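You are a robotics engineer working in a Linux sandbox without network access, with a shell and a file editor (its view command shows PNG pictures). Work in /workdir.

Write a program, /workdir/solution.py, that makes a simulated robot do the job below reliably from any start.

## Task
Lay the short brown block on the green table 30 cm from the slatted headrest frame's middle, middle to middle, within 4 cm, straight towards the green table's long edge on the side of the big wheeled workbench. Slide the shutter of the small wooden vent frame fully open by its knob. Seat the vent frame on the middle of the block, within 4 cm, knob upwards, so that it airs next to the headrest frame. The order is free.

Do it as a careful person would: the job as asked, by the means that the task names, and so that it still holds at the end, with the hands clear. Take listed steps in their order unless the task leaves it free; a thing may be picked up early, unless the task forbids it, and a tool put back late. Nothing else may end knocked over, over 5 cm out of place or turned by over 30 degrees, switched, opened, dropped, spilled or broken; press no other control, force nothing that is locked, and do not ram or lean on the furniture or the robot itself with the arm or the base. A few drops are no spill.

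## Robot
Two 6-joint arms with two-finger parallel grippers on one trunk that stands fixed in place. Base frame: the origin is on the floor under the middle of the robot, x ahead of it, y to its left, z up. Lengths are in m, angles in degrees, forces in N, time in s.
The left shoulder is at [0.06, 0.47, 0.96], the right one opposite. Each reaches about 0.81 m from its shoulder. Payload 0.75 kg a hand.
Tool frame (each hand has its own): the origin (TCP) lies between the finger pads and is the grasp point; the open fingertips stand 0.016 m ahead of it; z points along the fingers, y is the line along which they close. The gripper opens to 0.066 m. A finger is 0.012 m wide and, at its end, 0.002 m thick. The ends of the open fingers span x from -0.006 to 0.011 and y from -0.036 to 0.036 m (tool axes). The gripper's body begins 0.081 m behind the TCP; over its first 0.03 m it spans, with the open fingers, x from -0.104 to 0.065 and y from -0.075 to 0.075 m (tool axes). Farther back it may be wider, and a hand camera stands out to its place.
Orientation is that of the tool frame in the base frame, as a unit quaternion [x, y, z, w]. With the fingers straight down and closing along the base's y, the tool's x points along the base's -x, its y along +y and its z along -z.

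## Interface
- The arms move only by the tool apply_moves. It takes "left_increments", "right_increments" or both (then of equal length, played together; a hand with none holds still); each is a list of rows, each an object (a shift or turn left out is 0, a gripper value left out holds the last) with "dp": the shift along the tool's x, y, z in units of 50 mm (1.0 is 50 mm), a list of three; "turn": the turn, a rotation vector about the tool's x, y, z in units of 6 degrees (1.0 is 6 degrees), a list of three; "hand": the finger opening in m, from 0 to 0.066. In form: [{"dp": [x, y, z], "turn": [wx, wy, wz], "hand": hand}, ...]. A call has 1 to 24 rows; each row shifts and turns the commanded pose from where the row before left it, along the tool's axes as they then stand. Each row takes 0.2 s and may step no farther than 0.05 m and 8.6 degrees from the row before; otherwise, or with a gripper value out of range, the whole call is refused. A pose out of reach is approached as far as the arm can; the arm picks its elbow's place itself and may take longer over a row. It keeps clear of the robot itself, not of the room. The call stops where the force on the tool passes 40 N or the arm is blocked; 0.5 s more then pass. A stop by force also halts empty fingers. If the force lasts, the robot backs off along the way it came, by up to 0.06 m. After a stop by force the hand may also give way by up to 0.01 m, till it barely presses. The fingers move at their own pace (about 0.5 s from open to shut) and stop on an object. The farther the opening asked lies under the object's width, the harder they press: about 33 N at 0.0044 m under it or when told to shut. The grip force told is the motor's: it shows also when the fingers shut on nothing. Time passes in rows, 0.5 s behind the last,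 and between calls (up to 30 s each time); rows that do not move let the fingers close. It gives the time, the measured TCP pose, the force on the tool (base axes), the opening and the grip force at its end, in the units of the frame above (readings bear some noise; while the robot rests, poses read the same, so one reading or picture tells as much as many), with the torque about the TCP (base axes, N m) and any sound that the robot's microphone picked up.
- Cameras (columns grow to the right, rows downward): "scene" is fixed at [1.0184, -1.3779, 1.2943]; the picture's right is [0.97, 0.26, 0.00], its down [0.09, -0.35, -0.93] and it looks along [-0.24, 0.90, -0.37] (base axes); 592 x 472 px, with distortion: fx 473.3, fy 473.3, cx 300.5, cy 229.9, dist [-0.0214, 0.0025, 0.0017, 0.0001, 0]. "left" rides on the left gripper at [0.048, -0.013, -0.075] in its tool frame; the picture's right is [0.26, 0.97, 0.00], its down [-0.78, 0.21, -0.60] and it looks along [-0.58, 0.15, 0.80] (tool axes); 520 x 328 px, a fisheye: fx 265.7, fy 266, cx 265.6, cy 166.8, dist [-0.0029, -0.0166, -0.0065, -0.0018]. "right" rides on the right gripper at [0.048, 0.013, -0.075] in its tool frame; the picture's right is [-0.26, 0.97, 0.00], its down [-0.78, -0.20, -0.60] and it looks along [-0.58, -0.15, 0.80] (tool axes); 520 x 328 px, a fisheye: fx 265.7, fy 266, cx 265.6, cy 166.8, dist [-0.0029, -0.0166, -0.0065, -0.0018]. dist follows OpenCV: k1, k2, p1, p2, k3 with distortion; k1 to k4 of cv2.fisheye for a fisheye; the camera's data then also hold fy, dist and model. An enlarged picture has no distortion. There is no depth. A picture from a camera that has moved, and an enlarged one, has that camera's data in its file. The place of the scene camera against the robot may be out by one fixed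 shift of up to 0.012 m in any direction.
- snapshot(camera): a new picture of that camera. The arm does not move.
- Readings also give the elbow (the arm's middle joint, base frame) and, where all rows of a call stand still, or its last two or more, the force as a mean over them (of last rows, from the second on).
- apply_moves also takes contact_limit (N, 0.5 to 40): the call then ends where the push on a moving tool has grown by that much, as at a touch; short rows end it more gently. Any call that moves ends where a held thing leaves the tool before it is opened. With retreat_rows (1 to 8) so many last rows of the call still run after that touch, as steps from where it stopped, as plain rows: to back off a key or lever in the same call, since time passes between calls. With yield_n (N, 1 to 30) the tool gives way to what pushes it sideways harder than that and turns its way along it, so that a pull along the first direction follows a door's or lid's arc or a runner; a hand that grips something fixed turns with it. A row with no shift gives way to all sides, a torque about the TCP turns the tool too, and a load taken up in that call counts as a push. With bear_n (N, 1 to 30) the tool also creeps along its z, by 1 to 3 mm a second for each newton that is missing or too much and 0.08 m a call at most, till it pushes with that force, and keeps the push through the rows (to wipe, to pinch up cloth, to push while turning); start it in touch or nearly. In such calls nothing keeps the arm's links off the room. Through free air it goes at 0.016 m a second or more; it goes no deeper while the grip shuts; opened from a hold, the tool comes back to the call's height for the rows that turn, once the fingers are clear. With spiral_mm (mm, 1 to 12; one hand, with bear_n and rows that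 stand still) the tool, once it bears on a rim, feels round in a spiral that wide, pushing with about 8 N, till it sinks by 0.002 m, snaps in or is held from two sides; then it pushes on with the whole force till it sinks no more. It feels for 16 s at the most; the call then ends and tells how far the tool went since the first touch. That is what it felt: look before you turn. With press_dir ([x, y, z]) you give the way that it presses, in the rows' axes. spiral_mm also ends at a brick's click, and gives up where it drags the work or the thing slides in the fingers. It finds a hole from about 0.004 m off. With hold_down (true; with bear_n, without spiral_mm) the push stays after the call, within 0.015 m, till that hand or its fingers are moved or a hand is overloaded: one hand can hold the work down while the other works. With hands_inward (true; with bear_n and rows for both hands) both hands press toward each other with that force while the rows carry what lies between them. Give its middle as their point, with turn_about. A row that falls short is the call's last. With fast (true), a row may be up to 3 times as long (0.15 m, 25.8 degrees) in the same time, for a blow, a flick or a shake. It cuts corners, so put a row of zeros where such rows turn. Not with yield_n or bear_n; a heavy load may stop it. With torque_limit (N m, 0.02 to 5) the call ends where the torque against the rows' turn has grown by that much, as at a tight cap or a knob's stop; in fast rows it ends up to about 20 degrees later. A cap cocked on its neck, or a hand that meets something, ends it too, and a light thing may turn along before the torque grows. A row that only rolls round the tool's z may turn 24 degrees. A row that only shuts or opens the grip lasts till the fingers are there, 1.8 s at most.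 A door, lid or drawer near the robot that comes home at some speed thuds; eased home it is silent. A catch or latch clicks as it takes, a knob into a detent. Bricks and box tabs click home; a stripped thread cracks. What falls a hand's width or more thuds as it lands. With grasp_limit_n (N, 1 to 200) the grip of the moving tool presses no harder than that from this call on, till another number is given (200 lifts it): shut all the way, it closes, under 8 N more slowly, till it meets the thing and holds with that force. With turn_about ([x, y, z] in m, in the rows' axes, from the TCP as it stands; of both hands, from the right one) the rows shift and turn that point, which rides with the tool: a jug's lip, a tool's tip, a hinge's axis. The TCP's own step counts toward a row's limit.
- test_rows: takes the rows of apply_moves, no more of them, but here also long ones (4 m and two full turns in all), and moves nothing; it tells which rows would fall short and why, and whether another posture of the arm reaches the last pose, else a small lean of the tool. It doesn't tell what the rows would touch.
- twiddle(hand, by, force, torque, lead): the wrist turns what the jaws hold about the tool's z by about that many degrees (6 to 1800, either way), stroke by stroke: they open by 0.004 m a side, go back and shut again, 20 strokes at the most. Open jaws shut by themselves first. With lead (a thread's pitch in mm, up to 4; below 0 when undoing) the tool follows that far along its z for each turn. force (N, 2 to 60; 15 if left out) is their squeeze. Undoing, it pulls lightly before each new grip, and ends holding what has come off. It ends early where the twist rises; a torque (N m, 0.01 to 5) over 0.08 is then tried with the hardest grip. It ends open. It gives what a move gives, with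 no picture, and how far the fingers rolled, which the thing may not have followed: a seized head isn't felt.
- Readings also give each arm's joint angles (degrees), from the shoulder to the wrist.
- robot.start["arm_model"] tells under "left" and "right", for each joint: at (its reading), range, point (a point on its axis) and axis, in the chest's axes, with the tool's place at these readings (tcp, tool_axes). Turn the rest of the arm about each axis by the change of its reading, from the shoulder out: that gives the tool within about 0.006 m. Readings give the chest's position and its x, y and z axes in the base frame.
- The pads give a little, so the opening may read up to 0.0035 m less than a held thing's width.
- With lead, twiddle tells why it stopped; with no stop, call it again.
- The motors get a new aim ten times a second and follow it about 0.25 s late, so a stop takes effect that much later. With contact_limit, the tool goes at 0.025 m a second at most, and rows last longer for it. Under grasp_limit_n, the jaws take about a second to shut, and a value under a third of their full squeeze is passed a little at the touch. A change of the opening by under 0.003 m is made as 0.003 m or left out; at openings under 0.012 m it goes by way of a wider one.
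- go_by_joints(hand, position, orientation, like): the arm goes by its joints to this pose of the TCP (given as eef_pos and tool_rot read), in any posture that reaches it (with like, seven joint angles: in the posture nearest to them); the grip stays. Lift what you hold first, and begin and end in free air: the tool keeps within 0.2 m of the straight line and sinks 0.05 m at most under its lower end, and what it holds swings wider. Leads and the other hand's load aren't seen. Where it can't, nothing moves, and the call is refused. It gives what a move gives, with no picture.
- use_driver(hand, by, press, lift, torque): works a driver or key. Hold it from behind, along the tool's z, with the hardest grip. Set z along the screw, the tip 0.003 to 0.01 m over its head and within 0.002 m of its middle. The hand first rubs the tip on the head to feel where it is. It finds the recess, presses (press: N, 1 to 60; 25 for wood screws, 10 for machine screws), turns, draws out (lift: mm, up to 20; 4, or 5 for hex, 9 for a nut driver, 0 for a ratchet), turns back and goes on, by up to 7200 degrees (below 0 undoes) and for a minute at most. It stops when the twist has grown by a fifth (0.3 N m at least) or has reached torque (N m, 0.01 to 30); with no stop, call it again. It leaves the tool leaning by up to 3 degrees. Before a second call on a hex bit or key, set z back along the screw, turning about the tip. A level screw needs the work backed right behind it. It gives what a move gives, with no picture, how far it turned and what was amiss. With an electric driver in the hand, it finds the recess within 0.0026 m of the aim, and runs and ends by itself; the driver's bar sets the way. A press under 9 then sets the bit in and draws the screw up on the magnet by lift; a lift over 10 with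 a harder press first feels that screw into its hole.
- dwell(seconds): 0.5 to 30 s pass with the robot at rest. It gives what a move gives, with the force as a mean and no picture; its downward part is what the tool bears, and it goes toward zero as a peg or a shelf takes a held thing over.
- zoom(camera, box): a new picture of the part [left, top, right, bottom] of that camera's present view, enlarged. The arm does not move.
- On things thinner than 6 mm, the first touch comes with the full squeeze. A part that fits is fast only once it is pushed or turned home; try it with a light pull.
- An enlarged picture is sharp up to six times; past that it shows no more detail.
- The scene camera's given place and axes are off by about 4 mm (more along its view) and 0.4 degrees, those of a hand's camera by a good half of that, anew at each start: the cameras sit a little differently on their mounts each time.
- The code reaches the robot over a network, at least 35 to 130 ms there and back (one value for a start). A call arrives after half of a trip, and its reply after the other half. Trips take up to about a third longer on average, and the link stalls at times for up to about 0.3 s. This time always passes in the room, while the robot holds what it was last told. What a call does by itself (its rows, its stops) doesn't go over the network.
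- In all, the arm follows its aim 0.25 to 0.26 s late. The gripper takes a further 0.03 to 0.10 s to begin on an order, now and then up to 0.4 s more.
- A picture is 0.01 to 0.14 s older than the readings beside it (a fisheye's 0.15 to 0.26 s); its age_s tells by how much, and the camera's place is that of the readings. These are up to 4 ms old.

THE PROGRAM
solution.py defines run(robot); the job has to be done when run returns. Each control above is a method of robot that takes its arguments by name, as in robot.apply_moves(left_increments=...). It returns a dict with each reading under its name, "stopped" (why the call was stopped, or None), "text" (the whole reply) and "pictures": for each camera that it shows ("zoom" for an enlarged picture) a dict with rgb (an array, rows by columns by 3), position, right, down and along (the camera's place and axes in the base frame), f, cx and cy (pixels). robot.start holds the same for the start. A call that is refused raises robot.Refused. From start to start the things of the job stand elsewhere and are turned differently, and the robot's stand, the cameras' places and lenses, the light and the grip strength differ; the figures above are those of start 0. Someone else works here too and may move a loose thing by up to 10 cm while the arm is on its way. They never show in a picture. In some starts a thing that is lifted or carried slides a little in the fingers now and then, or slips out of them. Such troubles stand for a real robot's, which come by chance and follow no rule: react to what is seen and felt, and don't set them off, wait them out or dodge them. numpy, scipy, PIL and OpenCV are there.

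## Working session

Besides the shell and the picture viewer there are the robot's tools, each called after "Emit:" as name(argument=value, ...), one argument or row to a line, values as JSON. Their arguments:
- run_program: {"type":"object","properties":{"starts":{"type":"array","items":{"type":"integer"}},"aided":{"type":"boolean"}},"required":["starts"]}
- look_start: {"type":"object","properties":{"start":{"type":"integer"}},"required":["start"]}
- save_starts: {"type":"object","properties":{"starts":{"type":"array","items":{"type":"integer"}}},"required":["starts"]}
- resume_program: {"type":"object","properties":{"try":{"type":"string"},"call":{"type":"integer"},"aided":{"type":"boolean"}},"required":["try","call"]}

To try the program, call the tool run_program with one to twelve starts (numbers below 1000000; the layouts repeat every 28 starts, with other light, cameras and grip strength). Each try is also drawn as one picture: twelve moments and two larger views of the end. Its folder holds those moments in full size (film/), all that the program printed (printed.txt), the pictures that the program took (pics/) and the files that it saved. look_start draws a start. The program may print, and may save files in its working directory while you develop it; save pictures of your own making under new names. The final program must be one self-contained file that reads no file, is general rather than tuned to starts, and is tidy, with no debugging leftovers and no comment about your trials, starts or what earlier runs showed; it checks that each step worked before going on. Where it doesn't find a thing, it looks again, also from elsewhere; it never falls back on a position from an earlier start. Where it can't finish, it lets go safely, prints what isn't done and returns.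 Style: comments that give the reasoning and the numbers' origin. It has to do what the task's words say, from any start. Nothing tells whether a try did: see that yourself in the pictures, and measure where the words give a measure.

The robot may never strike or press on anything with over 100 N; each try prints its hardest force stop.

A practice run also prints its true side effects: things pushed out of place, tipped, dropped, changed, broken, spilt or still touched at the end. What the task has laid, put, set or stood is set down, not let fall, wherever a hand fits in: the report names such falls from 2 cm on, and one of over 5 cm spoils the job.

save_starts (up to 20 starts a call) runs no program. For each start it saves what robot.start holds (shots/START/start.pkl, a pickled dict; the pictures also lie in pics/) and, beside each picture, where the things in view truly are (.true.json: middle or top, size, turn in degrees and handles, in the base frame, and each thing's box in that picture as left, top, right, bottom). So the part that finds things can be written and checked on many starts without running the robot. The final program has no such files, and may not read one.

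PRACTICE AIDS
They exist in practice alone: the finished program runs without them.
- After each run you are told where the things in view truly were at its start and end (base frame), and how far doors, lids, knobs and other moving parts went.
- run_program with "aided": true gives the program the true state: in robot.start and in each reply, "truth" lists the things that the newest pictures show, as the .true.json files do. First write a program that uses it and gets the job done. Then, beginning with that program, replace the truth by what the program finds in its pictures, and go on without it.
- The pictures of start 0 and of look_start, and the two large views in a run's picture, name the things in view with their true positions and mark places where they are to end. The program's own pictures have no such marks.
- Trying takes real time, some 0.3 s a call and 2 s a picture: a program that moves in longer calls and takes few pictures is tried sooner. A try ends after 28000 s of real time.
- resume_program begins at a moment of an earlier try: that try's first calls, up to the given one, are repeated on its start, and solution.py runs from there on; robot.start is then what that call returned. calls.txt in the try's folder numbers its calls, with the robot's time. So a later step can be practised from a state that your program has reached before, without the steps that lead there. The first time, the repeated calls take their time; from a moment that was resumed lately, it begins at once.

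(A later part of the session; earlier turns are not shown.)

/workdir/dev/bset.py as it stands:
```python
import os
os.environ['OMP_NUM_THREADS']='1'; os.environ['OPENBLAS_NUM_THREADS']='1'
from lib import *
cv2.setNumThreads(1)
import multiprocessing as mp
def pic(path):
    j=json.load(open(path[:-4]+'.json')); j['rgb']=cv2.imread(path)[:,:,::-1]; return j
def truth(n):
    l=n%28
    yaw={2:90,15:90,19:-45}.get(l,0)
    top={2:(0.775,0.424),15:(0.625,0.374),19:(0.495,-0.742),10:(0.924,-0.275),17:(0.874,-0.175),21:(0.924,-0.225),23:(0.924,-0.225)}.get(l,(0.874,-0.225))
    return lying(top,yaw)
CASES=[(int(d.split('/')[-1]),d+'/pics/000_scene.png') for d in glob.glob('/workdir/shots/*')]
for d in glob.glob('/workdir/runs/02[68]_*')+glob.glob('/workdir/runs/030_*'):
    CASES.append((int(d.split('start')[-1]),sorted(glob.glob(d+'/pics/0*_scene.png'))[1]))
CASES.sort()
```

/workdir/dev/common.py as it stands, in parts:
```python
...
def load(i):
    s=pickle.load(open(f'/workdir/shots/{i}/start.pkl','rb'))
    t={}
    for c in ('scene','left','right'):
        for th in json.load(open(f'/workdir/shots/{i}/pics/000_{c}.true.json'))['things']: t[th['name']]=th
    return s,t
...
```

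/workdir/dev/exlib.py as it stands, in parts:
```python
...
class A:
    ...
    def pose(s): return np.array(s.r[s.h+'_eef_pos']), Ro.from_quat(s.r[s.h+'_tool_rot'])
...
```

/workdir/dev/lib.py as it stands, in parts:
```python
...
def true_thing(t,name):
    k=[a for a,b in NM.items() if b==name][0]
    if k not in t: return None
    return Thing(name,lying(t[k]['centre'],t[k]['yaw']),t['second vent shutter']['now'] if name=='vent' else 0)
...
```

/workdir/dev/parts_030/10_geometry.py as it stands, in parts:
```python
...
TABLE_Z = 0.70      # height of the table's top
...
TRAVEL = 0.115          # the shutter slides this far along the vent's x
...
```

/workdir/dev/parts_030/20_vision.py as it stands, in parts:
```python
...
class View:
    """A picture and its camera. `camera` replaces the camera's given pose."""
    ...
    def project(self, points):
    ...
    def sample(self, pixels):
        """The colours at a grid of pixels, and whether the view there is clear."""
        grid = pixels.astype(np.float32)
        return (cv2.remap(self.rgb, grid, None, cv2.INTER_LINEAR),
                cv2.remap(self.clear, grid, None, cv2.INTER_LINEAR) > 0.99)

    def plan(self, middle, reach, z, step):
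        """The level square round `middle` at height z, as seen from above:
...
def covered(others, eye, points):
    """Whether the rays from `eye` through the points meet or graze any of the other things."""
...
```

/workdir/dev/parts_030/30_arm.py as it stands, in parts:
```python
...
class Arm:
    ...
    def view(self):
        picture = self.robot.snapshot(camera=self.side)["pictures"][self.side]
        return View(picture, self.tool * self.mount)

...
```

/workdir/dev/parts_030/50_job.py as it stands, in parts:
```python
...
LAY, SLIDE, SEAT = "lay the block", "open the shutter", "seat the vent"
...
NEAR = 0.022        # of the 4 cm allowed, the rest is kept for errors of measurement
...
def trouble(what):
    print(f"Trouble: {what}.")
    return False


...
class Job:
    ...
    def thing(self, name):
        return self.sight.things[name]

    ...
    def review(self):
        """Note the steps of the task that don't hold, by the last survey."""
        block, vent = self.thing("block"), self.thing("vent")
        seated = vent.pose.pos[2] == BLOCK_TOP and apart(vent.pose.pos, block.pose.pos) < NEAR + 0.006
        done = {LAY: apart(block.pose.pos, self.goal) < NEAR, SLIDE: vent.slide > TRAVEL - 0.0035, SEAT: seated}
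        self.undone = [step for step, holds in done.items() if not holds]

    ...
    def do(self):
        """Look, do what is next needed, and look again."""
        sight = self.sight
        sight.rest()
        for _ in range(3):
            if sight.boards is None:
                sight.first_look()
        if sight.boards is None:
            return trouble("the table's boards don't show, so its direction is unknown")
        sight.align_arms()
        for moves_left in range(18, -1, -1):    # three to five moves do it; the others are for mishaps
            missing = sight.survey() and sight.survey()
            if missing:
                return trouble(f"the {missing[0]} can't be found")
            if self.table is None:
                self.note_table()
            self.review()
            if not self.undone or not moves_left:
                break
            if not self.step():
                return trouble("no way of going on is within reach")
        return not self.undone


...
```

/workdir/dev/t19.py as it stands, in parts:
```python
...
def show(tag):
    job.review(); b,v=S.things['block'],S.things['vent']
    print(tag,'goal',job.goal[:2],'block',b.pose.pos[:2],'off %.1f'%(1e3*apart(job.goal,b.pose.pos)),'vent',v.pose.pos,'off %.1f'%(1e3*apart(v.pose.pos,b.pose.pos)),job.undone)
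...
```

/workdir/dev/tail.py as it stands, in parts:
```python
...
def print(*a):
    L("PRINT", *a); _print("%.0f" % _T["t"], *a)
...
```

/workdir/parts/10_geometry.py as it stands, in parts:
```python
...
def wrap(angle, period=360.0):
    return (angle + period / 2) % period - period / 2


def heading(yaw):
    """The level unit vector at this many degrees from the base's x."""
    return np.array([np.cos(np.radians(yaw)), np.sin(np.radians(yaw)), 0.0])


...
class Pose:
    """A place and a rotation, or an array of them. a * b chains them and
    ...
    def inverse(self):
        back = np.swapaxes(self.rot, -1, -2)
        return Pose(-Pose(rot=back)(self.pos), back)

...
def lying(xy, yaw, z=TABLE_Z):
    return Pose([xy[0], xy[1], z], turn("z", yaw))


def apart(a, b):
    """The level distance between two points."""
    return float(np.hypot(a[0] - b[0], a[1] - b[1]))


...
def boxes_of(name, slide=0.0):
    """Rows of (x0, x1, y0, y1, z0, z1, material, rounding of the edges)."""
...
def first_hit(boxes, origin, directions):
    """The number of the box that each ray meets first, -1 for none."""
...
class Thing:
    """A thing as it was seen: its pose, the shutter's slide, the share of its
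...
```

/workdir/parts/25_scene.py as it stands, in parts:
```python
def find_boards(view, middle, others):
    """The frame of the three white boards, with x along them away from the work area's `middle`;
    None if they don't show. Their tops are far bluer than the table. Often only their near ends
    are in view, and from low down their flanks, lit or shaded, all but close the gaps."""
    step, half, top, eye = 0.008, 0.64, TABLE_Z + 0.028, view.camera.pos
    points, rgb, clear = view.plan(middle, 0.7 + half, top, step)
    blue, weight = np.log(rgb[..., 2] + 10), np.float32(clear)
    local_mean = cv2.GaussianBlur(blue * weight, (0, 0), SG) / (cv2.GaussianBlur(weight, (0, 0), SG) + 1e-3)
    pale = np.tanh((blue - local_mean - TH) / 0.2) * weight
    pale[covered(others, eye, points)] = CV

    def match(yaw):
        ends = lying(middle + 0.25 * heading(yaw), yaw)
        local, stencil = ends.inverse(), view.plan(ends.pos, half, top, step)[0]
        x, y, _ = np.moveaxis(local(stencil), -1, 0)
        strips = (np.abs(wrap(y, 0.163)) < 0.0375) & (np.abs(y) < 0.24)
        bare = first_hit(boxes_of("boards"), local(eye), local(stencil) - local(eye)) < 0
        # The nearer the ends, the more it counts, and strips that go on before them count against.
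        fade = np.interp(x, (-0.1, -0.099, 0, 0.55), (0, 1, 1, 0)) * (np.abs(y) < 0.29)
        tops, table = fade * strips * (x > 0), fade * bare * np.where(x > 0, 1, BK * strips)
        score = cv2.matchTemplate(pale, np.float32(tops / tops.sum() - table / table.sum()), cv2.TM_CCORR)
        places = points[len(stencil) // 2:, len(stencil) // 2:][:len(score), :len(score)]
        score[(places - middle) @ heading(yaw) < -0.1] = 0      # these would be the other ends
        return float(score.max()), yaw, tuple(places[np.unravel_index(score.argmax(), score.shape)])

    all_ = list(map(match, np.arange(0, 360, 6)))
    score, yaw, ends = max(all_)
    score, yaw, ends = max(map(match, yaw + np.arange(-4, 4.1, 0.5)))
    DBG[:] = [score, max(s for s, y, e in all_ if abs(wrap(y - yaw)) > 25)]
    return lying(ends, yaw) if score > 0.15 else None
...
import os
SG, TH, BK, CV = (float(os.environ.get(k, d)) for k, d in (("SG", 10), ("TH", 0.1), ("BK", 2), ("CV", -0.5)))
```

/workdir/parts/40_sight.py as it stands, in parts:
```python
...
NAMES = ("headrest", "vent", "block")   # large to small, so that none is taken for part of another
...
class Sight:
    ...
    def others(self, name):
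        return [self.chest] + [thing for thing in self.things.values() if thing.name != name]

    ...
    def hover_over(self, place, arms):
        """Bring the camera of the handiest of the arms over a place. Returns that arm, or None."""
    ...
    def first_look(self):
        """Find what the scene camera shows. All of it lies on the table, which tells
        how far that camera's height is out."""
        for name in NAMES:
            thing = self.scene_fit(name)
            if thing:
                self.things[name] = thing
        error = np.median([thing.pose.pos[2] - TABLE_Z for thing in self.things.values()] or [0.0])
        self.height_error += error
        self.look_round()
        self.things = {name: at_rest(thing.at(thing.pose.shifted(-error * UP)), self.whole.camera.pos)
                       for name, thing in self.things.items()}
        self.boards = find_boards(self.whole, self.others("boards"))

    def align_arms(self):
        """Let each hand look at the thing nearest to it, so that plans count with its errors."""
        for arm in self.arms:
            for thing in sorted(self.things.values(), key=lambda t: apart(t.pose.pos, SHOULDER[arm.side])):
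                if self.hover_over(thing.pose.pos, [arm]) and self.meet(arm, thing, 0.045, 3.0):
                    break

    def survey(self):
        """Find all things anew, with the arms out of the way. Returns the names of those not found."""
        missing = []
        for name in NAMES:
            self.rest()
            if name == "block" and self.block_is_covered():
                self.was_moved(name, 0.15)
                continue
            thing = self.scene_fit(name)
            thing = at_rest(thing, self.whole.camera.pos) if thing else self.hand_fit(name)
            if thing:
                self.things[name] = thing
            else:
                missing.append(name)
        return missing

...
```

```bash
cd /workdir; python3 - <<'E'
p='parts/25_scene.py'; s=open(p).read()
s=s.replace('''    pale[covered(others, eye, points)] = CV
''','')
s=s.replace('np.float32(clear)','np.float32(clear & ~covered(others, eye, points))')
s=s.replace('''        tops, table = fade * strips * (x > 0), fade * bare * np.where(x > 0, 1, BK * strips)
        score = cv2.matchTemplate(pale, np.float32(tops / tops.sum() - table / table.sum()), cv2.TM_CCORR)
''','''        tops, table, before = fade * strips * (x > 0), fade * bare * (x > 0), fade * bare * strips * (x < 0)
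        score = cv2.matchTemplate(pale, np.float32(tops / tops.sum() - CV * table / table.sum() - BK * before / max(before.sum(), 1)), cv2.TM_CCORR)
''')
s=s.replace('("BK", 2), ("CV", -0.5)','("BK", 0.4), ("CV", 0.6)')
open(p,'w').write(s)
E
cd dev;  python3 t23.py; BK=0.25 CV=0.4 python3 t23.py
```

```text
4 4 [ 1.5    0.04  -0.024  1.271  0.49   2.083]
24 24 [ 1.    -0.008  0.048  1.365  0.402  1.786]
26 26 [ 1.5    0.    -0.04   1.272  0.585  1.787]
316 8 [ 2.5   -0.004 -0.044  1.428  0.49   1.603]
332 24 [ 0.    -0.048  0.024  1.319  0.457  1.571]
1008 0 [0.5   0.04  0.    1.45  0.496 1.57 ]
1014 6 [ 2.    -0.024 -0.04   1.271  0.603  1.622]
1017 9 [ 0.    -0.004 -0.092  0.934  0.477  1.711]
1023 15 [ 0.    -0.036  0.     1.3    0.631  1.544]
1051 15 [1.    0.052 0.024 1.466 0.51  1.495]
1066 2 [1.5   0.04  0.    1.656 0.543 1.561]
1075 11 [ 1.    -0.04   0.008  1.456  0.483  1.561]
1076 12 [ 0.5   -0.036  0.     1.592  0.502  1.576]
[[-0.5   -0.048 -0.092  0.833  0.402  1.471  0.279]
 [-0.5   -0.037 -0.041  0.866  0.42   1.491  0.288]
 [ 0.    -0.016 -0.016  1.214  0.454  1.536  0.31 ]
 [ 1.     0.     0.     1.457  0.52   1.58   0.363]
 [ 2.     0.016  0.019  1.586  0.628  1.674  0.474]
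 [ 2.5    0.04   0.032  1.657  0.75   2.202  0.577]
 [ 2.5    0.052  0.048  1.722  0.782  2.227  0.668]]
24 24 [0.5   0.    0.048 1.129 0.265 1.55 ]
26 26 [ 2.     0.    -0.04   1.055  0.438  1.577]
316 8 [ 1.5   -0.008 -0.036  1.188  0.383  1.554]
1008 0 [0.5   0.04  0.    1.206 0.372 1.595]
1014 6 [ 2.5   -0.024 -0.04   1.088  0.452  1.635]
1017 9 [ 0.    -0.004 -0.08   0.764  0.362  1.582]
1051 15 [1.    0.052 0.024 1.231 0.36  1.553]
1066 2 [1.5   0.048 0.    1.372 0.365 1.648]
1076 12 [ 0.5   -0.036  0.     1.332  0.369  1.615]
1094 2 [2.    0.04  0.024 1.423 0.366 1.536]
[[-0.5   -0.036 -0.08   0.69   0.265  1.501  0.219]
 [-0.5   -0.032 -0.04   0.699  0.273  1.514  0.233]
 [ 0.5   -0.016 -0.016  1.027  0.32   1.543  0.254]
 [ 1.     0.     0.     1.234  0.374  1.594  0.306]
 [ 2.     0.016  0.017  1.329  0.449  1.656  0.424]
 [ 2.5    0.041  0.032  1.373  0.566  1.751  0.527]
 [ 3.     0.052  0.048  1.423  0.581  1.841  0.57 ]]
```

```bash
cd /workdir; cat > parts/25_scene.py <<'E'


def find_boards(view, middle, others):
    """The three white boards, with their x leading away from the work area's `middle`; None if
    they don't show. Their tops are far bluer than the table. Often only their near ends are in
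    view, and from low down their flanks, lit or shaded, all but close the gaps between them."""
    step, half, top, eye = 0.008, 0.64, TABLE_Z + 0.028, view.camera.pos
    points, rgb, clear = view.plan(middle, 0.7 + half, top, step)
    blue, weight = np.log(rgb[..., 2] + 10), np.float32(clear & ~covered(others, eye, points))
    local_mean = cv2.GaussianBlur(blue * weight, (0, 0), 10) / (cv2.GaussianBlur(weight, (0, 0), 10) + 1e-3)
    pale = np.tanh((blue - local_mean - 0.1) / 0.2) * weight

    def match(yaw):
        """Pale tops count for a place, and the more the nearer their ends. Pale table
        beside them or in the 0.1 m before them counts against it, and flanks neither way."""
        ends = lying(middle + 0.25 * heading(yaw), yaw)
        local, stencil = ends.inverse(), view.plan(ends.pos, half, top, step)[0]
        x, y, _ = np.moveaxis(local(stencil), -1, 0)
        strips = (np.abs(wrap(y, 0.163)) < 0.0375) & (np.abs(y) < 0.24)
        bare = first_hit(boxes_of("boards"), local(eye), local(stencil) - local(eye)) < 0
        fade = np.clip(1 - x / 0.55, 0, 1) * (x > 0) * (np.abs(y) < 0.29)
        parts = ((1, fade * strips), (-0.4, fade * bare), (-0.25, strips & bare & (x < 0) & (x > -0.1)))
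        pattern = sum(share * part / max(part.sum(), 1) for share, part in parts)
        score = cv2.matchTemplate(pale, np.float32(pattern), cv2.TM_CCORR)
        places = points[len(stencil) // 2:, len(stencil) // 2:][:len(score), :len(score)]
        score[(places - middle) @ heading(yaw) < -0.1] = 0      # these would be the other ends
        return float(score.max()), yaw, tuple(places[np.unravel_index(score.argmax(), score.shape)])

    _, yaw, _ = max(map(match, np.arange(0, 360, 6)))
    score, yaw, ends = max(map(match, yaw + np.arange(-4, 4.1, 0.5)))
    return Thing("boards", lying(ends, yaw), 0.0, score) if score > 0.6 else None   # they score 0.7 to 1.4
E
cat > dev/t27.py <<'E'
from bset import *
Y={0:.017,1:.137,2:.189,3:-.031,4:.137,5:.129,6:-.103,7:.201,8:-.079,9:-.079,10:.091,11:.101,12:.129,13:-.043,14:.081,15:.111,16:-.075,17:.055,18:.165,19:-.09,20:.201,21:.177,22:-.031,23:.113,24:.057,25:-.103,26:-.055,27:-.095}
def one(c):
    n,cam=c; s,t=load(n); v=View(s['pictures'][cam])
    things=[x for x in (true_thing(t,k) for k in NAMES) if x]
    mid=np.mean([x.pose.pos for x in things],0)
    b=find_boards(v,mid,[Thing('chest',Pose())]+things); T=truth(n)*Pose([-0.13,Y[n%28],0])
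    vis=v.sample(v.project(T([[(x,y,0.028) for x in np.arange(0,0.5,0.01)] for y in (-0.163,0,0.163)])))[1].mean()
    return n,cam,round(vis,2),b and np.array([wrap(b.pose.yaw-T.yaw),*T.inverse()(b.pose.pos)[:2],b.support])
with mp.Pool(2) as P: R=P.map(one,[(n,c) for n in list(range(28))+list(range(1000,1020)) for c in ('left','right')])
for r in R:
    if r[3] is not None or r[2]>0.3: print(*r)
E
cd dev; python3 t27.py
```

```text
1 right 0.93 [1.    0.065 0.006 1.074]
2 left 0.6 [ 3.    -0.009  0.013  0.791]
3 left 0.31 None
3 right 0.83 [-0.5    0.012  0.017  1.02 ]
5 left 0.62 [-2.     0.019 -0.001  0.76 ]
5 right 0.75 [6.    0.043 0.015 0.914]
6 left 0.53 [5.5   0.053 0.066 0.725]
6 right 0.89 [2.5   0.013 0.026 0.983]
7 left 0.49 [-0.5    0.011 -0.011  0.628]
8 left 0.38 None
8 right 0.87 [-2.5    0.014 -0.014  1.108]
10 left 0.31 None
11 right 0.78 [1.5   0.044 0.018 1.018]
12 left 0.39 None
12 right 0.9 [0.    0.053 0.007 1.097]
13 left 0.33 None
13 right 0.87 [5.    0.03  0.022 1.154]
14 right 0.85 [6.5   0.025 0.025 1.031]
15 left 0.59 [-1.    -0.002 -0.02   0.868]
16 right 0.69 [-0.5    0.022  0.016  0.915]
18 left 0.5 [4.    0.036 0.016 0.604]
19 right 0.55 [ 2.5   -0.001  0.015  0.725]
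20 right 0.4 None
22 left 0.35 None
22 right 0.73 [1.    0.017 0.015 0.917]
23 left 0.54 [2.    0.024 0.017 0.694]
23 right 0.79 [ 1.     0.032 -0.007  1.212]
24 left 0.35 None
24 right 0.95 [ 0.5   -0.057  0.003  0.9  ]
25 right 1.0 [-0.5    0.01  -0.007  1.26 ]
26 right 0.89 [-0.5    0.029 -0.005  1.214]
27 left 0.35 None
27 right 0.83 [0.5   0.015 0.023 0.969]
1000 left 0.35 None
1000 right 0.71 [7.5   0.066 0.02  0.846]
1002 left 0.37 None
1002 right 0.77 [2.5   0.017 0.015 0.875]
1003 left 0.31 None
1003 right 0.97 [ 1.5    0.044 -0.01   1.345]
1004 right 0.84 [-1.5   -0.057  0.003  0.964]
1005 left 0.31 None
1005 right 0.99 [ 0.5    0.01  -0.007  1.084]
1006 left 0.31 None
1007 left 0.37 None
1007 right 0.77 [-0.5    0.007  0.015  0.931]
1008 right 1.0 [3.5   0.045 0.001 1.328]
1009 left 0.75 [ 2.     0.057 -0.018  0.652]
1009 right 0.83 [1.5   0.073 0.006 0.963]
1010 left 0.59 [ 2.    -0.009  0.013  0.851]
1011 right 0.85 [-0.5    0.012  0.017  0.954]
1012 left 0.35 None
1012 right 0.86 [0.    0.036 0.002 1.078]
1013 right 0.81 [6.    0.051 0.015 0.959]
1014 right 0.98 [2.    0.013 0.034 1.236]
1015 left 0.54 [-0.5    0.011 -0.003  0.614]
1015 right 0.95 [ 4.5    0.035 -0.003  1.171]
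1016 left 0.34 None
1016 right 0.87 [-4.    -0.002 -0.014  1.074]
1017 right 0.77 [-2.5   -0.015 -0.023  0.783]
1018 right 0.97 [ 2.    -0.002  0.013  1.107]
1019 left 0.37 None
1019 right 1.0 [2.5   0.036 0.018 1.355]
```

```bash
cd /workdir; python3 - <<'E'
def sub(p,*pairs):
    s=open(p).read()
    for a,b in pairs:
        assert s.count(a)==1,(p,a,s.count(a)); s=s.replace(a,b)
    open(p,'w').write(s)
sub('parts/25_scene.py',
('''    """The three white boards, with their x leading away from the work area's `middle`; None if
    they don't show.''','''    """The frame of the three white boards, with x leading away from the work area's `middle`; None
    if they don't show.'''),
('''    return Thing("boards", lying(ends, yaw), 0.0, score) if score > 0.6 else None   # they score 0.7 to 1.4
''','''    return lying(ends, yaw) if score > 0.6 else None     # a perfect match scores 1.65, an edge of the table 0.5
'''))
sub('parts/40_sight.py',
('''        self.boards = find_boards(self.whole, self.others("boards"))
''',''),
('''    def survey(self):
''','''    def seek_boards(self):
        """Find the boards by the scene camera, else by a hand's from all round the things."""
        middle = np.mean([thing.pose.pos for thing in self.things.values()] or [WORK_AREA], 0)
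        self.boards = find_boards(self.whole, middle, self.others("boards"))
        for reach, yaw in product((0.25, 0.4), range(0, 360, 45)):
            arm = None if self.boards else self.hover_over(middle + reach * heading(yaw), self.arms)
            if arm:
                self.boards = find_boards(arm.view(), middle, self.others("boards"))
        return self.boards is not None

    def survey(self):
'''))
sub('parts/50_job.py',
('''        for _ in range(3):
            if sight.boards is None:
                sight.first_look()
        if sight.boards is None:
            return trouble("the table's boards don't show, so its direction is unknown")
        sight.align_arms()
''','''        sight.first_look()
        sight.align_arms()
        if not sight.seek_boards():
            return trouble("the table's boards don't show, so its direction is unknown")
'''),
('''        done = {LAY: apart(block.pose.pos, self.goal) < NEAR, SLIDE: vent.slide > TRAVEL - 0.0035, SEAT: seated}
''','''        # Two looks differ by some millimetres; that alone is no reason to take a laid block up again.
        laid = apart(block.pose.pos, self.goal) < NEAR + 0.004 * (LAY not in self.undone)
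        done = {LAY: laid, SLIDE: vent.slide > TRAVEL - 0.0035, SEAT: seated}
'''))
E
cat parts/25_scene.py; ./build.sh dev; awk 'length>120' parts/*.py; cat dev/summ.py | head -40; cat dev/lg.sh
```

```text
def find_boards(view, middle, others):
    """The frame of the three white boards, with x leading away from the work area's `middle`; None
    if they don't show. Their tops are far bluer than the table. Often only their near ends are in
    view, and from low down their flanks, lit or shaded, all but close the gaps between them."""
    step, half, top, eye = 0.008, 0.64, TABLE_Z + 0.028, view.camera.pos
    points, rgb, clear = view.plan(middle, 0.7 + half, top, step)
    blue, weight = np.log(rgb[..., 2] + 10), np.float32(clear & ~covered(others, eye, points))
    local_mean = cv2.GaussianBlur(blue * weight, (0, 0), 10) / (cv2.GaussianBlur(weight, (0, 0), 10) + 1e-3)
    pale = np.tanh((blue - local_mean - 0.1) / 0.2) * weight

    def match(yaw):
        """Pale tops count for a place, and the more the nearer their ends. Pale table
        beside them or in the 0.1 m before them counts against it, and flanks neither way."""
        ends = lying(middle + 0.25 * heading(yaw), yaw)
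        local, stencil = ends.inverse(), view.plan(ends.pos, half, top, step)[0]
        x, y, _ = np.moveaxis(local(stencil), -1, 0)
        strips = (np.abs(wrap(y, 0.163)) < 0.0375) & (np.abs(y) < 0.24)
        bare = first_hit(boxes_of("boards"), local(eye), local(stencil) - local(eye)) < 0
        fade = np.clip(1 - x / 0.55, 0, 1) * (x > 0) * (np.abs(y) < 0.29)
        parts = ((1, fade * strips), (-0.4, fade * bare), (-0.25, strips & bare & (x < 0) & (x > -0.1)))
        pattern = sum(share * part / max(part.sum(), 1) for share, part in parts)
        score = cv2.matchTemplate(pale, np.float32(pattern), cv2.TM_CCORR)
        places = points[len(stencil) // 2:, len(stencil) // 2:][:len(score), :len(score)]
        score[(places - middle) @ heading(yaw) < -0.1] = 0      # these would be the other ends
        return float(score.max()), yaw, tuple(places[np.unravel_index(score.argmax(), score.shape)])

    _, yaw, _ = max(map(match, np.arange(0, 360, 6)))
    score, yaw, ends = max(map(match, yaw + np.arange(-4, 4.1, 0.5)))
    return lying(ends, yaw) if score > 0.6 else None     # a perfect match scores 1.65, an edge of the table 0.5
1583 solution.py
import pickle,json,glob,numpy as np,cv2,sys
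ims=[]
for i in sorted(int(p.split('/')[1]) for p in glob.glob('shots/*')):
    s=pickle.load(open(f'shots/{i}/start.pkl','rb'))
    t=json.load(open(f'shots/{i}/pics/000_scene.true.json'))
    print('==',i,'L',s['left_eef_pos'],'R',s['right_eef_pos'],'chest',s['chest position'],'cam',s['pictures']['scene']['position'],s['pictures']['scene']['along'],s['pictures']['scene']['f'])
    for th in t['things']:
        print('   ',{k:v for k,v in th.items() if k not in('box','tilt','moves')})
#!/bin/bash
# lg.sh run start from to [grep -v pattern]
awk -v a=$3 -v b=$4 '$1+0>=a && $1+0<=b' /workdir/runs/$1_start$2/dev.log | grep -v "snapshot\|zoom" | grep -v "${5:-zzzz}" | cut -c1-${W:-200}
```

Emit:
run_program(
  starts=[343,342,19],
  aided=true,
)

```text
start 343: the program ran to its end; ended at 145 s after 116 calls; force stops 0; side effects: none; picture: runs/038_start343/film.png
truly, at the start (base frame, m): seasoned sample middle [0.495, -0.065, 0.712], turned -176.0 degrees; green steel table top [0.874, -0.225, 0.7], turned 180.0 degrees; second vent shutter middle [0.475, 0.181, 0.719], slid to 0.0 (shut 0.0, open 0.115); sliding vent middle [0.417, 0.181, 0.714], turned -180.0 degrees
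truly, at the end (base frame, m): seasoned sample middle [0.533, 0.007, 0.712], turned -147.0 degrees; green steel table top [0.874, -0.225, 0.7], turned 180.0 degrees; second vent shutter middle [0.49, -0.027, 0.744], slid to 0.115 (shut 0.0, open 0.115); sliding vent middle [0.537, 0.004, 0.739], turned -147.0 degrees
truly, parts that move: second vent shutter slides from 0 (shut) to 115 (open) mm: 0 at the start, 0 to 115 on the way, 115 at the end
goal [0.5306 0.0113 0.7   ] table 0.3 boards 2.5
26 Carrying the block with the right hand.
62 Opening the shutter with the left hand.
100 Carrying the vent with the left hand.
143 The job is done.
calls 116 cpu 18

start 342: the program ran to its end; ended at 146 s after 114 calls; force stops 0; side effects: none; picture: runs/038_start342/film.png
truly, at the start (base frame, m): seasoned sample middle [0.513, -0.244, 0.712], turned -164.0 degrees; green steel table top [0.874, -0.225, 0.7], turned 180.0 degrees; second vent shutter middle [0.429, 0.045, 0.719], slid to 0.0 (shut 0.0, open 0.115); sliding vent middle [0.39, 0.002, 0.714], turned -132.0 degrees; cabin headrest middle [0.433, -0.592, 0.722], turned 180.0 degrees
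truly, at the end (base frame, m): seasoned sample middle [0.431, -0.298, 0.712], turned -149.0 degrees; green steel table top [0.874, -0.225, 0.7], turned 180.0 degrees; second vent shutter middle [0.387, -0.325, 0.744], slid to 0.115 (shut 0.0, open 0.115); sliding vent middle [0.435, -0.296, 0.739], turned -148.0 degrees
truly, parts that move: second vent shutter slides from 0 (shut) to 115 (open) mm: 0 at the start, 0 to 115 on the way, 115 at the end
goal [ 0.4292 -0.3045  0.7   ] table 0.5 boards 2.0
31 Carrying the block with the right hand.
66 Opening the shutter with the left hand.
102 Carrying the vent with the right hand.
146 The job is done.
calls 114 cpu 18

start 19: the program ran to its end; ended at 242 s after 189 calls; force stops 0; side effects: none; picture: runs/038_start19/film.png
truly, at the start (base frame, m): seasoned sample middle [0.395, -0.491, 0.712], turned 139.0 degrees; green steel table top [0.495, -0.742, 0.7], turned 135.0 degrees; second vent shutter middle [0.42, -0.137, 0.719], slid to 0.0 (shut 0.0, open 0.115); sliding vent middle [0.367, -0.162, 0.714], turned -155.0 degrees
truly, at the end (base frame, m): seasoned sample middle [0.243, -0.521, 0.712], turned 153.0 degrees; green steel table top [0.495, -0.742, 0.7], turned 135.0 degrees; second vent shutter middle [0.286, -0.553, 0.744], slid to 0.115 (shut 0.0, open 0.115); sliding vent middle [0.244, -0.515, 0.739], turned -41.0 degrees
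truly, parts that move: second vent shutter slides from 0 (shut) to 115 (open) mm: 0 at the start, 0 to 115 on the way, 115 at the end
goal [ 0.232  -0.5411  0.7   ] table -45.3 boards -43.5
35 Carrying the block with the right hand.
40 Trouble: the block is not where it was seen.
47 Carrying the block with the right hand.
54 Trouble: the block is not where it was seen.
61 Carrying the block with the right hand.
66 Trouble: the block is not where it was seen.
73 Carrying the block with the right hand.
107 Carrying the block with the right hand.
144 Opening the shutter with the right hand.
180 Carrying the vent with the right hand.
hand_fit vent True
242 The job is done.
calls 189 cpu 33
```

```bash
cd /workdir; W=230 dev/lg.sh 038 19 0 110 "rows\|settle\|held" | head -90
```

```text
   6.2 scene_fit headrest headrest [ 0.0159 -0.7573  0.7043] yaw 134.6 tilt 0.3 slide 0.0000 sup 0.93 shown 0.50 
   6.2 scene_fit vent vent [ 0.3508 -0.1814  0.7036] yaw -155.0 tilt 0.2 slide -0.0008 sup 0.98 shown 1.00 TRUE [0.367, -0.162, 0.714] yaw -155.0 tilt 0 0.0
   6.2 scene_fit block block [ 0.3877 -0.5047  0.7061] yaw 139.3 tilt 0.2 slide 0.0000 sup 1.00 shown 1.00 TRUE [0.395, -0.491, 0.712] yaw 139.0 tilt 0 
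  18.0   near vent [ 0.3582 -0.1763  0.7058] yaw -153.4 tilt 3.1 slide 0.0000 sup 1.00 shown 0.85
  18.0 meet True bias [-0.7  0.4 -0.   1.9  2.   0.5] offset [ -2.8 -18.2   5.4] tool in thing [  26.3 -153.1  217.8] TRUE [0.367, -0.162, 0.714] yaw -155.0 tilt 0 0.0
  27.7   near headrest [ 0.042  -0.7341  0.6977] yaw 133.6 tilt 1.4 slide 0.0000 sup 1.00 shown 0.58
  27.7 meet True bias [-0.4  0.4 -0.8 -0.9 -0.7 -1.1] offset [-23.9 -26.2  -1.5] tool in thing [ 49.1 -36.  239.7] TRUE [0.038, -0.727, 0.722] yaw 135.0 tilt 0 
  34.9   near headrest [ 0.0253 -0.7448  0.7033] yaw 134.7 tilt 0.2 slide 0.0000 sup 0.93 shown 0.46
  34.9 scene_fit headrest headrest [ 0.0253 -0.7448  0.7033] yaw 134.7 tilt 0.2 slide 0.0000 sup 0.93 shown 0.46 TRUE [0.038, -0.727, 0.722] yaw 135.0 tilt 0 
  34.9   near vent [ 0.3518 -0.1805  0.6998] yaw -155.0 tilt 0.2 slide -0.0009 sup 0.99 shown 1.00
  34.9 scene_fit vent vent [ 0.3518 -0.1805  0.6998] yaw -155.0 tilt 0.2 slide -0.0009 sup 0.99 shown 1.00 TRUE [0.367, -0.162, 0.714] yaw -155.0 tilt 0 0.0
  34.9   near block [ 0.3881 -0.5042  0.702 ] yaw 139.6 tilt 0.2 slide 0.0000 sup 1.00 shown 1.00
  34.9 scene_fit block block [ 0.3881 -0.5042  0.702 ] yaw 139.6 tilt 0.2 slide 0.0000 sup 1.00 shown 1.00 TRUE [0.395, -0.491, 0.712] yaw 139.0 tilt 0 
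  34.9 PRINT Carrying the block with the right hand.
  34.9 PLAN r tilt -24 at [-25.   0.  19.] yaw 180 via 0 dyaw 0 to [ 0.232  -0.5411  0.7   ] q [[-10.0, 43.0, 99.0, 14.0, 61.0, 22.0], [-22.0, 30.0, 132.0, 12.0, 43.0, 10.0]]
  39.8   near block [ 0.3789 -0.5217  0.7012] yaw 138.7 tilt 0.3 slide 0.0000 sup 0.74 shown 0.69
  39.8   unconvincing block [ 0.3789 -0.5217  0.7012] yaw 138.7 tilt 0.3 slide 0.0000 sup 0.74 shown 0.69
  39.8 meet False bias [-0.4  0.4 -0.8 -0.9 -0.7 -1.1] offset [-23.9 -26.2  -1.5] tool in thing [-60.1  -2.  127.2] TRUE [0.395, -0.491, 0.712] yaw 139.0 tilt 0 
  39.8 PRINT Trouble: the block is not where it was seen.
  47.3   near headrest [ 0.0249 -0.7456  0.703 ] yaw 134.7 tilt 0.3 slide 0.0000 sup 0.94 shown 0.46
  47.3 scene_fit headrest headrest [ 0.0249 -0.7456  0.703 ] yaw 134.7 tilt 0.3 slide 0.0000 sup 0.94 shown 0.46 TRUE [0.038, -0.727, 0.722] yaw 135.0 tilt 0 
  47.3   near vent [ 0.3519 -0.1804  0.6999] yaw -155.0 tilt 0.2 slide -0.0009 sup 0.98 shown 1.00
  47.3 scene_fit vent vent [ 0.3519 -0.1804  0.6999] yaw -155.0 tilt 0.2 slide -0.0009 sup 0.98 shown 1.00 TRUE [0.367, -0.162, 0.714] yaw -155.0 tilt 0 0.0
  47.3   near block [ 0.3883 -0.5039  0.7021] yaw 139.6 tilt 0.2 slide 0.0000 sup 1.00 shown 1.00
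  47.3 scene_fit block block [ 0.3883 -0.5039  0.7021] yaw 139.6 tilt 0.2 slide 0.0000 sup 1.00 shown 1.00 TRUE [0.395, -0.491, 0.712] yaw 139.0 tilt 0 
  47.3 PRINT Carrying the block with the right hand.
  47.3 PLAN r tilt -12 at [-24.   0.  20.] yaw 180 via 0 dyaw 15 to [ 0.2321 -0.5412  0.7   ] q [[-7.0, 37.0, 108.0, 10.0, 46.0, 27.0], [-16.0, 25.0, 139.0, 5.0, 29.0, 7.0]]
  52.1   near block [ 0.3907 -0.5336  0.7002] yaw 138.9 tilt 0.0 slide 0.0000 sup 0.76 shown 0.71
  52.1 meet True bias [ 0.8  0.2 -0.4 -0.8 -0.9 -0.8] offset [-28.8  -8.4  -1.4] tool in thing [-21.5 -18.2 130.1] TRUE [0.395, -0.491, 0.712] yaw 139.0 tilt 0 
  53.8   near block [ 0.366  -0.4835  0.6992] yaw 139.5 tilt 0.0 slide 0.0000 sup 1.00 shown 0.51
  53.8 meet False bias [ 0.8  0.2 -0.4 -0.8 -0.9 -0.8] offset [-28.8  -8.4  -1.4] tool in thing [-30.6  -1.   79.3] TRUE [0.371, -0.437, 0.712] yaw 139.0 tilt 0 
  53.8 PRINT Trouble: the block is not where it was seen.
  60.9   near headrest [ 0.0253 -0.745   0.7031] yaw 134.7 tilt 0.3 slide 0.0000 sup 0.88 shown 0.47
  60.9 scene_fit headrest headrest [ 0.0253 -0.745   0.7031] yaw 134.7 tilt 0.3 slide 0.0000 sup 0.88 shown 0.47 TRUE [0.038, -0.727, 0.722] yaw 135.0 tilt 0 
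  60.9   near vent [ 0.3519 -0.1804  0.6999] yaw -155.0 tilt 0.2 slide -0.0009 sup 0.99 shown 1.00
  60.9 scene_fit vent vent [ 0.3519 -0.1804  0.6999] yaw -155.0 tilt 0.2 slide -0.0009 sup 0.99 shown 1.00 TRUE [0.367, -0.162, 0.714] yaw -155.0 tilt 0 0.0
  60.9   near block [ 0.353  -0.4179  0.7034] yaw 138.8 tilt 0.2 slide 0.0000 sup 1.00 shown 1.00
  60.9 scene_fit block block [ 0.353  -0.4179  0.7034] yaw 138.8 tilt 0.2 slide 0.0000 sup 1.00 shown 1.00 TRUE [0.358, -0.408, 0.712] yaw 139.0 tilt 0 
  60.9 PRINT Carrying the block with the right hand.
  60.9 PLAN r tilt -12 at [-24.   0.  20.] yaw 180 via 0 dyaw 15 to [ 0.2322 -0.5409  0.7   ] q [[1.0, 33.0, 117.0, 14.0, 40.0, 33.0], [-20.0, 26.0, 137.0, 4.0, 30.0, 5.0]]
  65.9   near block [ 0.347  -0.4241  0.6997] yaw 139.0 tilt 0.2 slide 0.0000 sup 0.71 shown 0.62
  65.9   unconvincing block [ 0.347  -0.4241  0.6997] yaw 139.0 tilt 0.2 slide 0.0000 sup 0.71 shown 0.62
  65.9 meet False bias [ 0.8  0.2 -0.4 -0.8 -0.9 -0.8] offset [-28.8  -8.4  -1.4] tool in thing [-42.6  -3.  131.7] TRUE [0.358, -0.408, 0.712] yaw 139.0 tilt 0 
  65.9 PRINT Trouble: the block is not where it was seen.
  72.6   near headrest [ 0.0271 -0.7427  0.7036] yaw 134.7 tilt 0.3 slide 0.0000 sup 0.91 shown 0.46
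  72.6 scene_fit headrest headrest [ 0.0271 -0.7427  0.7036] yaw 134.7 tilt 0.3 slide 0.0000 sup 0.91 shown 0.46 TRUE [0.038, -0.727, 0.722] yaw 135.0 tilt 0 
  72.6   near vent [ 0.3518 -0.1805  0.6998] yaw -155.0 tilt 0.2 slide -0.0009 sup 0.99 shown 1.00
  72.6 scene_fit vent vent [ 0.3518 -0.1805  0.6998] yaw -155.0 tilt 0.2 slide -0.0009 sup 0.99 shown 1.00 TRUE [0.367, -0.162, 0.714] yaw -155.0 tilt 0 0.0
  72.6   near block [ 0.3533 -0.4177  0.7034] yaw 138.9 tilt 0.2 slide 0.0000 sup 1.00 shown 1.00
  72.6 scene_fit block block [ 0.3533 -0.4177  0.7034] yaw 138.9 tilt 0.2 slide 0.0000 sup 1.00 shown 1.00 TRUE [0.358, -0.408, 0.712] yaw 139.0 tilt 0 
  72.6 PRINT Carrying the block with the right hand.
  72.6 PLAN r tilt 0 at [-4.  0. 19.] yaw 180 via 0 dyaw 0 to [ 0.4363 -0.3779  0.7   ] q [[9.0, 29.0, 127.0, 1.0, 26.0, 51.0], [13.0, 38.0, 104.0, 1.0, 39.0, 55.0]]
  79.6   near block [ 0.3336 -0.4124  0.7006] yaw 139.0 tilt 0.5 slide 0.0000 sup 1.00 shown 0.60
  79.6 meet True bias [ 0.3  0.4 -0.9 -1.4 -0.9 -0.7] offset [-18.7 -15.   -2.5] tool in thing [-24.5  -5.9 132.5] TRUE [0.358, -0.408, 0.712] yaw 139.0 tilt 0 
  81.1   near block [ 0.3481 -0.4227  0.6988] yaw 139.0 tilt 0.0 slide 0.0000 sup 1.00 shown 0.68
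  81.1 meet True bias [ 0.2  0.4 -0.9 -1.5 -0.8 -0.6] offset [-18.7 -15.5  -1.6] tool in thing [-4.7  0.7 79.4] TRUE [0.358, -0.408, 0.712] yaw 139.0 tilt 0 
  82.3   near block [ 0.349  -0.4237  0.6994] yaw 138.8 tilt 0.1 slide 0.0000 sup 1.00 shown 0.69
  82.3 meet True bias [ 0.3  0.3 -0.9 -1.3 -0.7 -0.8] offset [-19.  -15.6  -1. ] tool in thing [-2.1  0.7 58. ] TRUE [0.358, -0.408, 0.712] yaw 139.0 tilt 0 
  83.4   near block [ 0.3481 -0.424   0.7   ] yaw 138.9 tilt 0.1 slide 0.0000 sup 1.00 shown 0.69
  83.4 meet True bias [ 0.3  0.4 -0.9 -1.2 -0.7 -0.9] offset [-18.5 -15.5  -0.9] tool in thing [-4.7  0.3 49.1] TRUE [0.358, -0.408, 0.712] yaw 139.0 tilt 0 
  97.5 bear_down depth 9 z - start -6.3 push 13.3
 106.6   near headrest [ 0.0263 -0.7437  0.7034] yaw 134.7 tilt 0.3 slide 0.0000 sup 0.92 shown 0.48
 106.6 scene_fit headrest headrest [ 0.0263 -0.7437  0.7034] yaw 134.7 tilt 0.3 slide 0.0000 sup 0.92 shown 0.48 TRUE [0.038, -0.727, 0.722] yaw 135.0 tilt 0 
 106.6   near vent [ 0.3519 -0.1805  0.6998] yaw -155.0 tilt 0.2 slide -0.0009 sup 0.98 shown 0.99
 106.6 scene_fit vent vent [ 0.3519 -0.1805  0.6998] yaw -155.0 tilt 0.2 slide -0.0009 sup 0.98 shown 0.99 TRUE [0.367, -0.162, 0.714] yaw -155.0 tilt 0 0.0
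 106.6   near block [ 0.441  -0.3755  0.702 ] yaw 138.7 tilt 0.1 slide 0.0000 sup 1.00 shown 1.00
 106.6 scene_fit block block [ 0.441  -0.3755  0.702 ] yaw 138.7 tilt 0.1 slide 0.0000 sup 1.00 shown 1.00 TRUE [0.449, -0.362, 0.712] yaw 138.0 tilt 0 
 106.6 PRINT Carrying the block with the right hand.
 106.6 PLAN r tilt -24 at [-7. -0. 19.] yaw 180 via 0 dyaw 15 to [ 0.2326 -0.5403  0.7   ] q [[6.0, 47.0, 91.0, 21.0, 62.0, 36.0], [-19.0, 30.0, 135.0, 6.0, 41.0, 4.0]]
```

View /workdir/runs/038_start19/film.png

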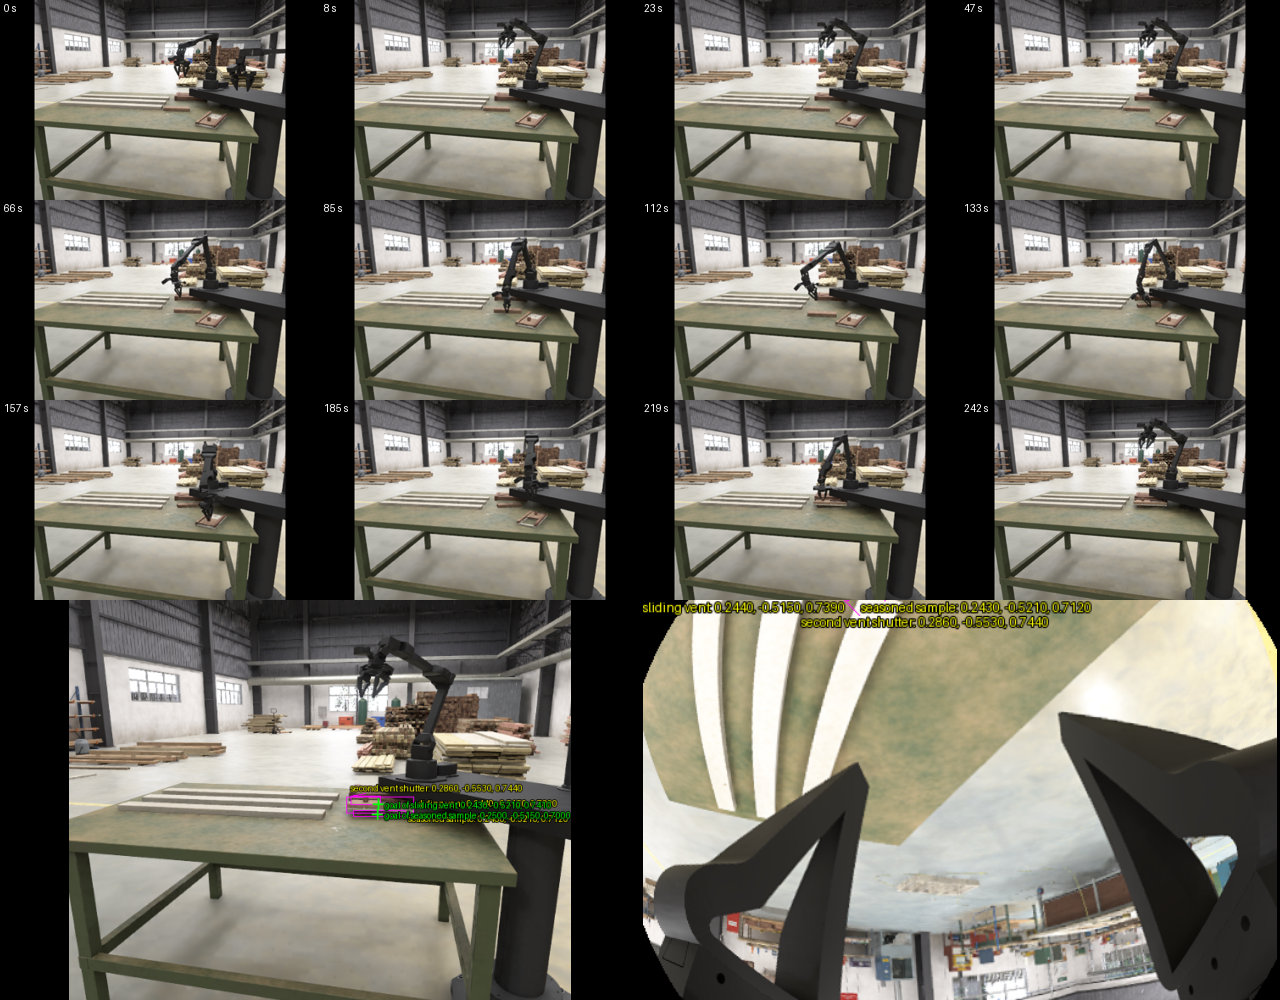

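```bash
cd /workdir/dev; cat fits.py; python3 - <<'E'
import pickle,cv2,numpy as np
P=pickle.load(open('/workdir/runs/038_start19/fits.pkl','rb'))
ims=[cv2.imdecode(p[1],1) for p in P]
sel=[i for i in ims if i.shape[0]==328][2:8]
cv2.imwrite('few.png',np.vstack([np.hstack(sel[:3]),np.hstack(sel[3:])]))
E
```

```text
import sys,pickle,cv2,numpy as np
run,start=sys.argv[1:3]; want=sys.argv[3:]
P=pickle.load(open(f'/workdir/runs/{run}_start{start}/fits.pkl','rb'))
if not want: print([t for t,_ in P]); sys.exit()
ims=[cv2.resize(cv2.imdecode(b,1),(520,380),interpolation=cv2.INTER_AREA) for t,b in P if t[1:] in want]
c=3 if len(ims)>4 else 2
ims+=[ims[0]*0]*(-len(ims)%c)
cv2.imwrite('/workdir/view/a.png',np.vstack([np.hstack(ims[k:k+c]) for k in range(0,len(ims),c)]))
```

View /workdir/dev/few.png

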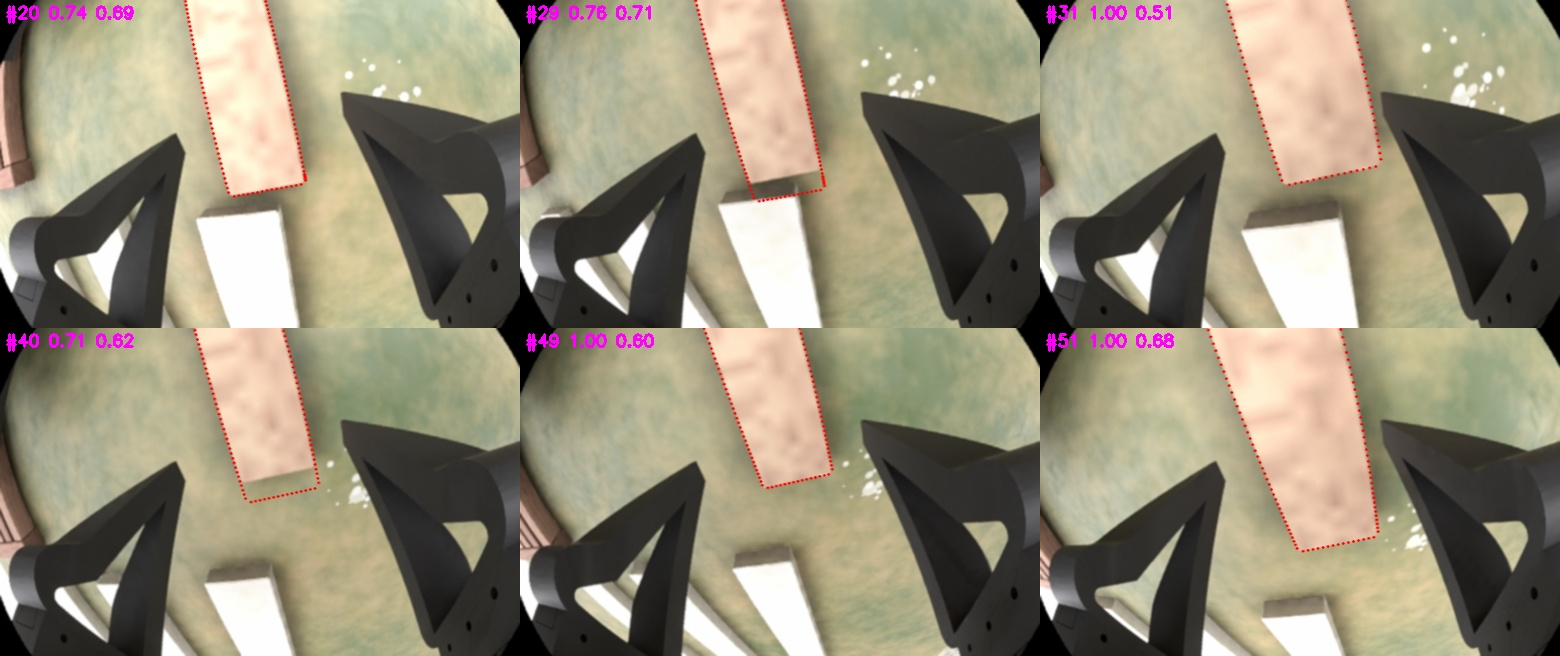

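```bash
cd /workdir/dev; ls ../runs/038_start19/pics | head -50 | tr '\n' ' '; grep -n "snapshot" ../runs/038_start19/calls.txt | head -20
```

```text
000_left.json 000_left.png 000_right.json 000_right.png 000_scene.json 000_scene.png 004_scene.json 004_scene.png 005_zoom.json 005_zoom.png 006_scene.json 006_scene.png 007_zoom.json 007_zoom.png 008_scene.json 008_scene.png 009_zoom.json 009_zoom.png 010_scene.json 010_scene.png 012_left.json 012_left.png 016_right.json 016_right.png 019_zoom.json 019_zoom.png 020_zoom.json 020_zoom.png 021_zoom.json 021_zoom.png 023_right.json 023_right.png 030_zoom.json 030_zoom.png 031_zoom.json 031_zoom.png 032_zoom.json 032_zoom.png 034_right.json 034_right.png 037_right.json 037_right.png 043_zoom.json 043_zoom.png 044_zoom.json 044_zoom.png 045_zoom.json 045_zoom.png 048_right.json 048_right.png 3:3 6.3 s snapshot
5:5 7.8 s snapshot
7:7 11.3 s snapshot
9:9 13.2 s snapshot
11:11 18.1 s snapshot
14:14 27.7 s snapshot
20:20 39.9 s snapshot
29:29 52.3 s snapshot
31:31 53.8 s snapshot
40:40 66.0 s snapshot
49:49 79.6 s snapshot
51:51 81.1 s snapshot
53:53 82.4 s snapshot
55:55 83.4 s snapshot
59:59 87.8 s snapshot
62:62 91.2 s snapshot
65:65 93.4 s snapshot
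79:79 111.7 s snapshot
81:81 113.2 s snapshot
83:83 114.4 s snapshot
```

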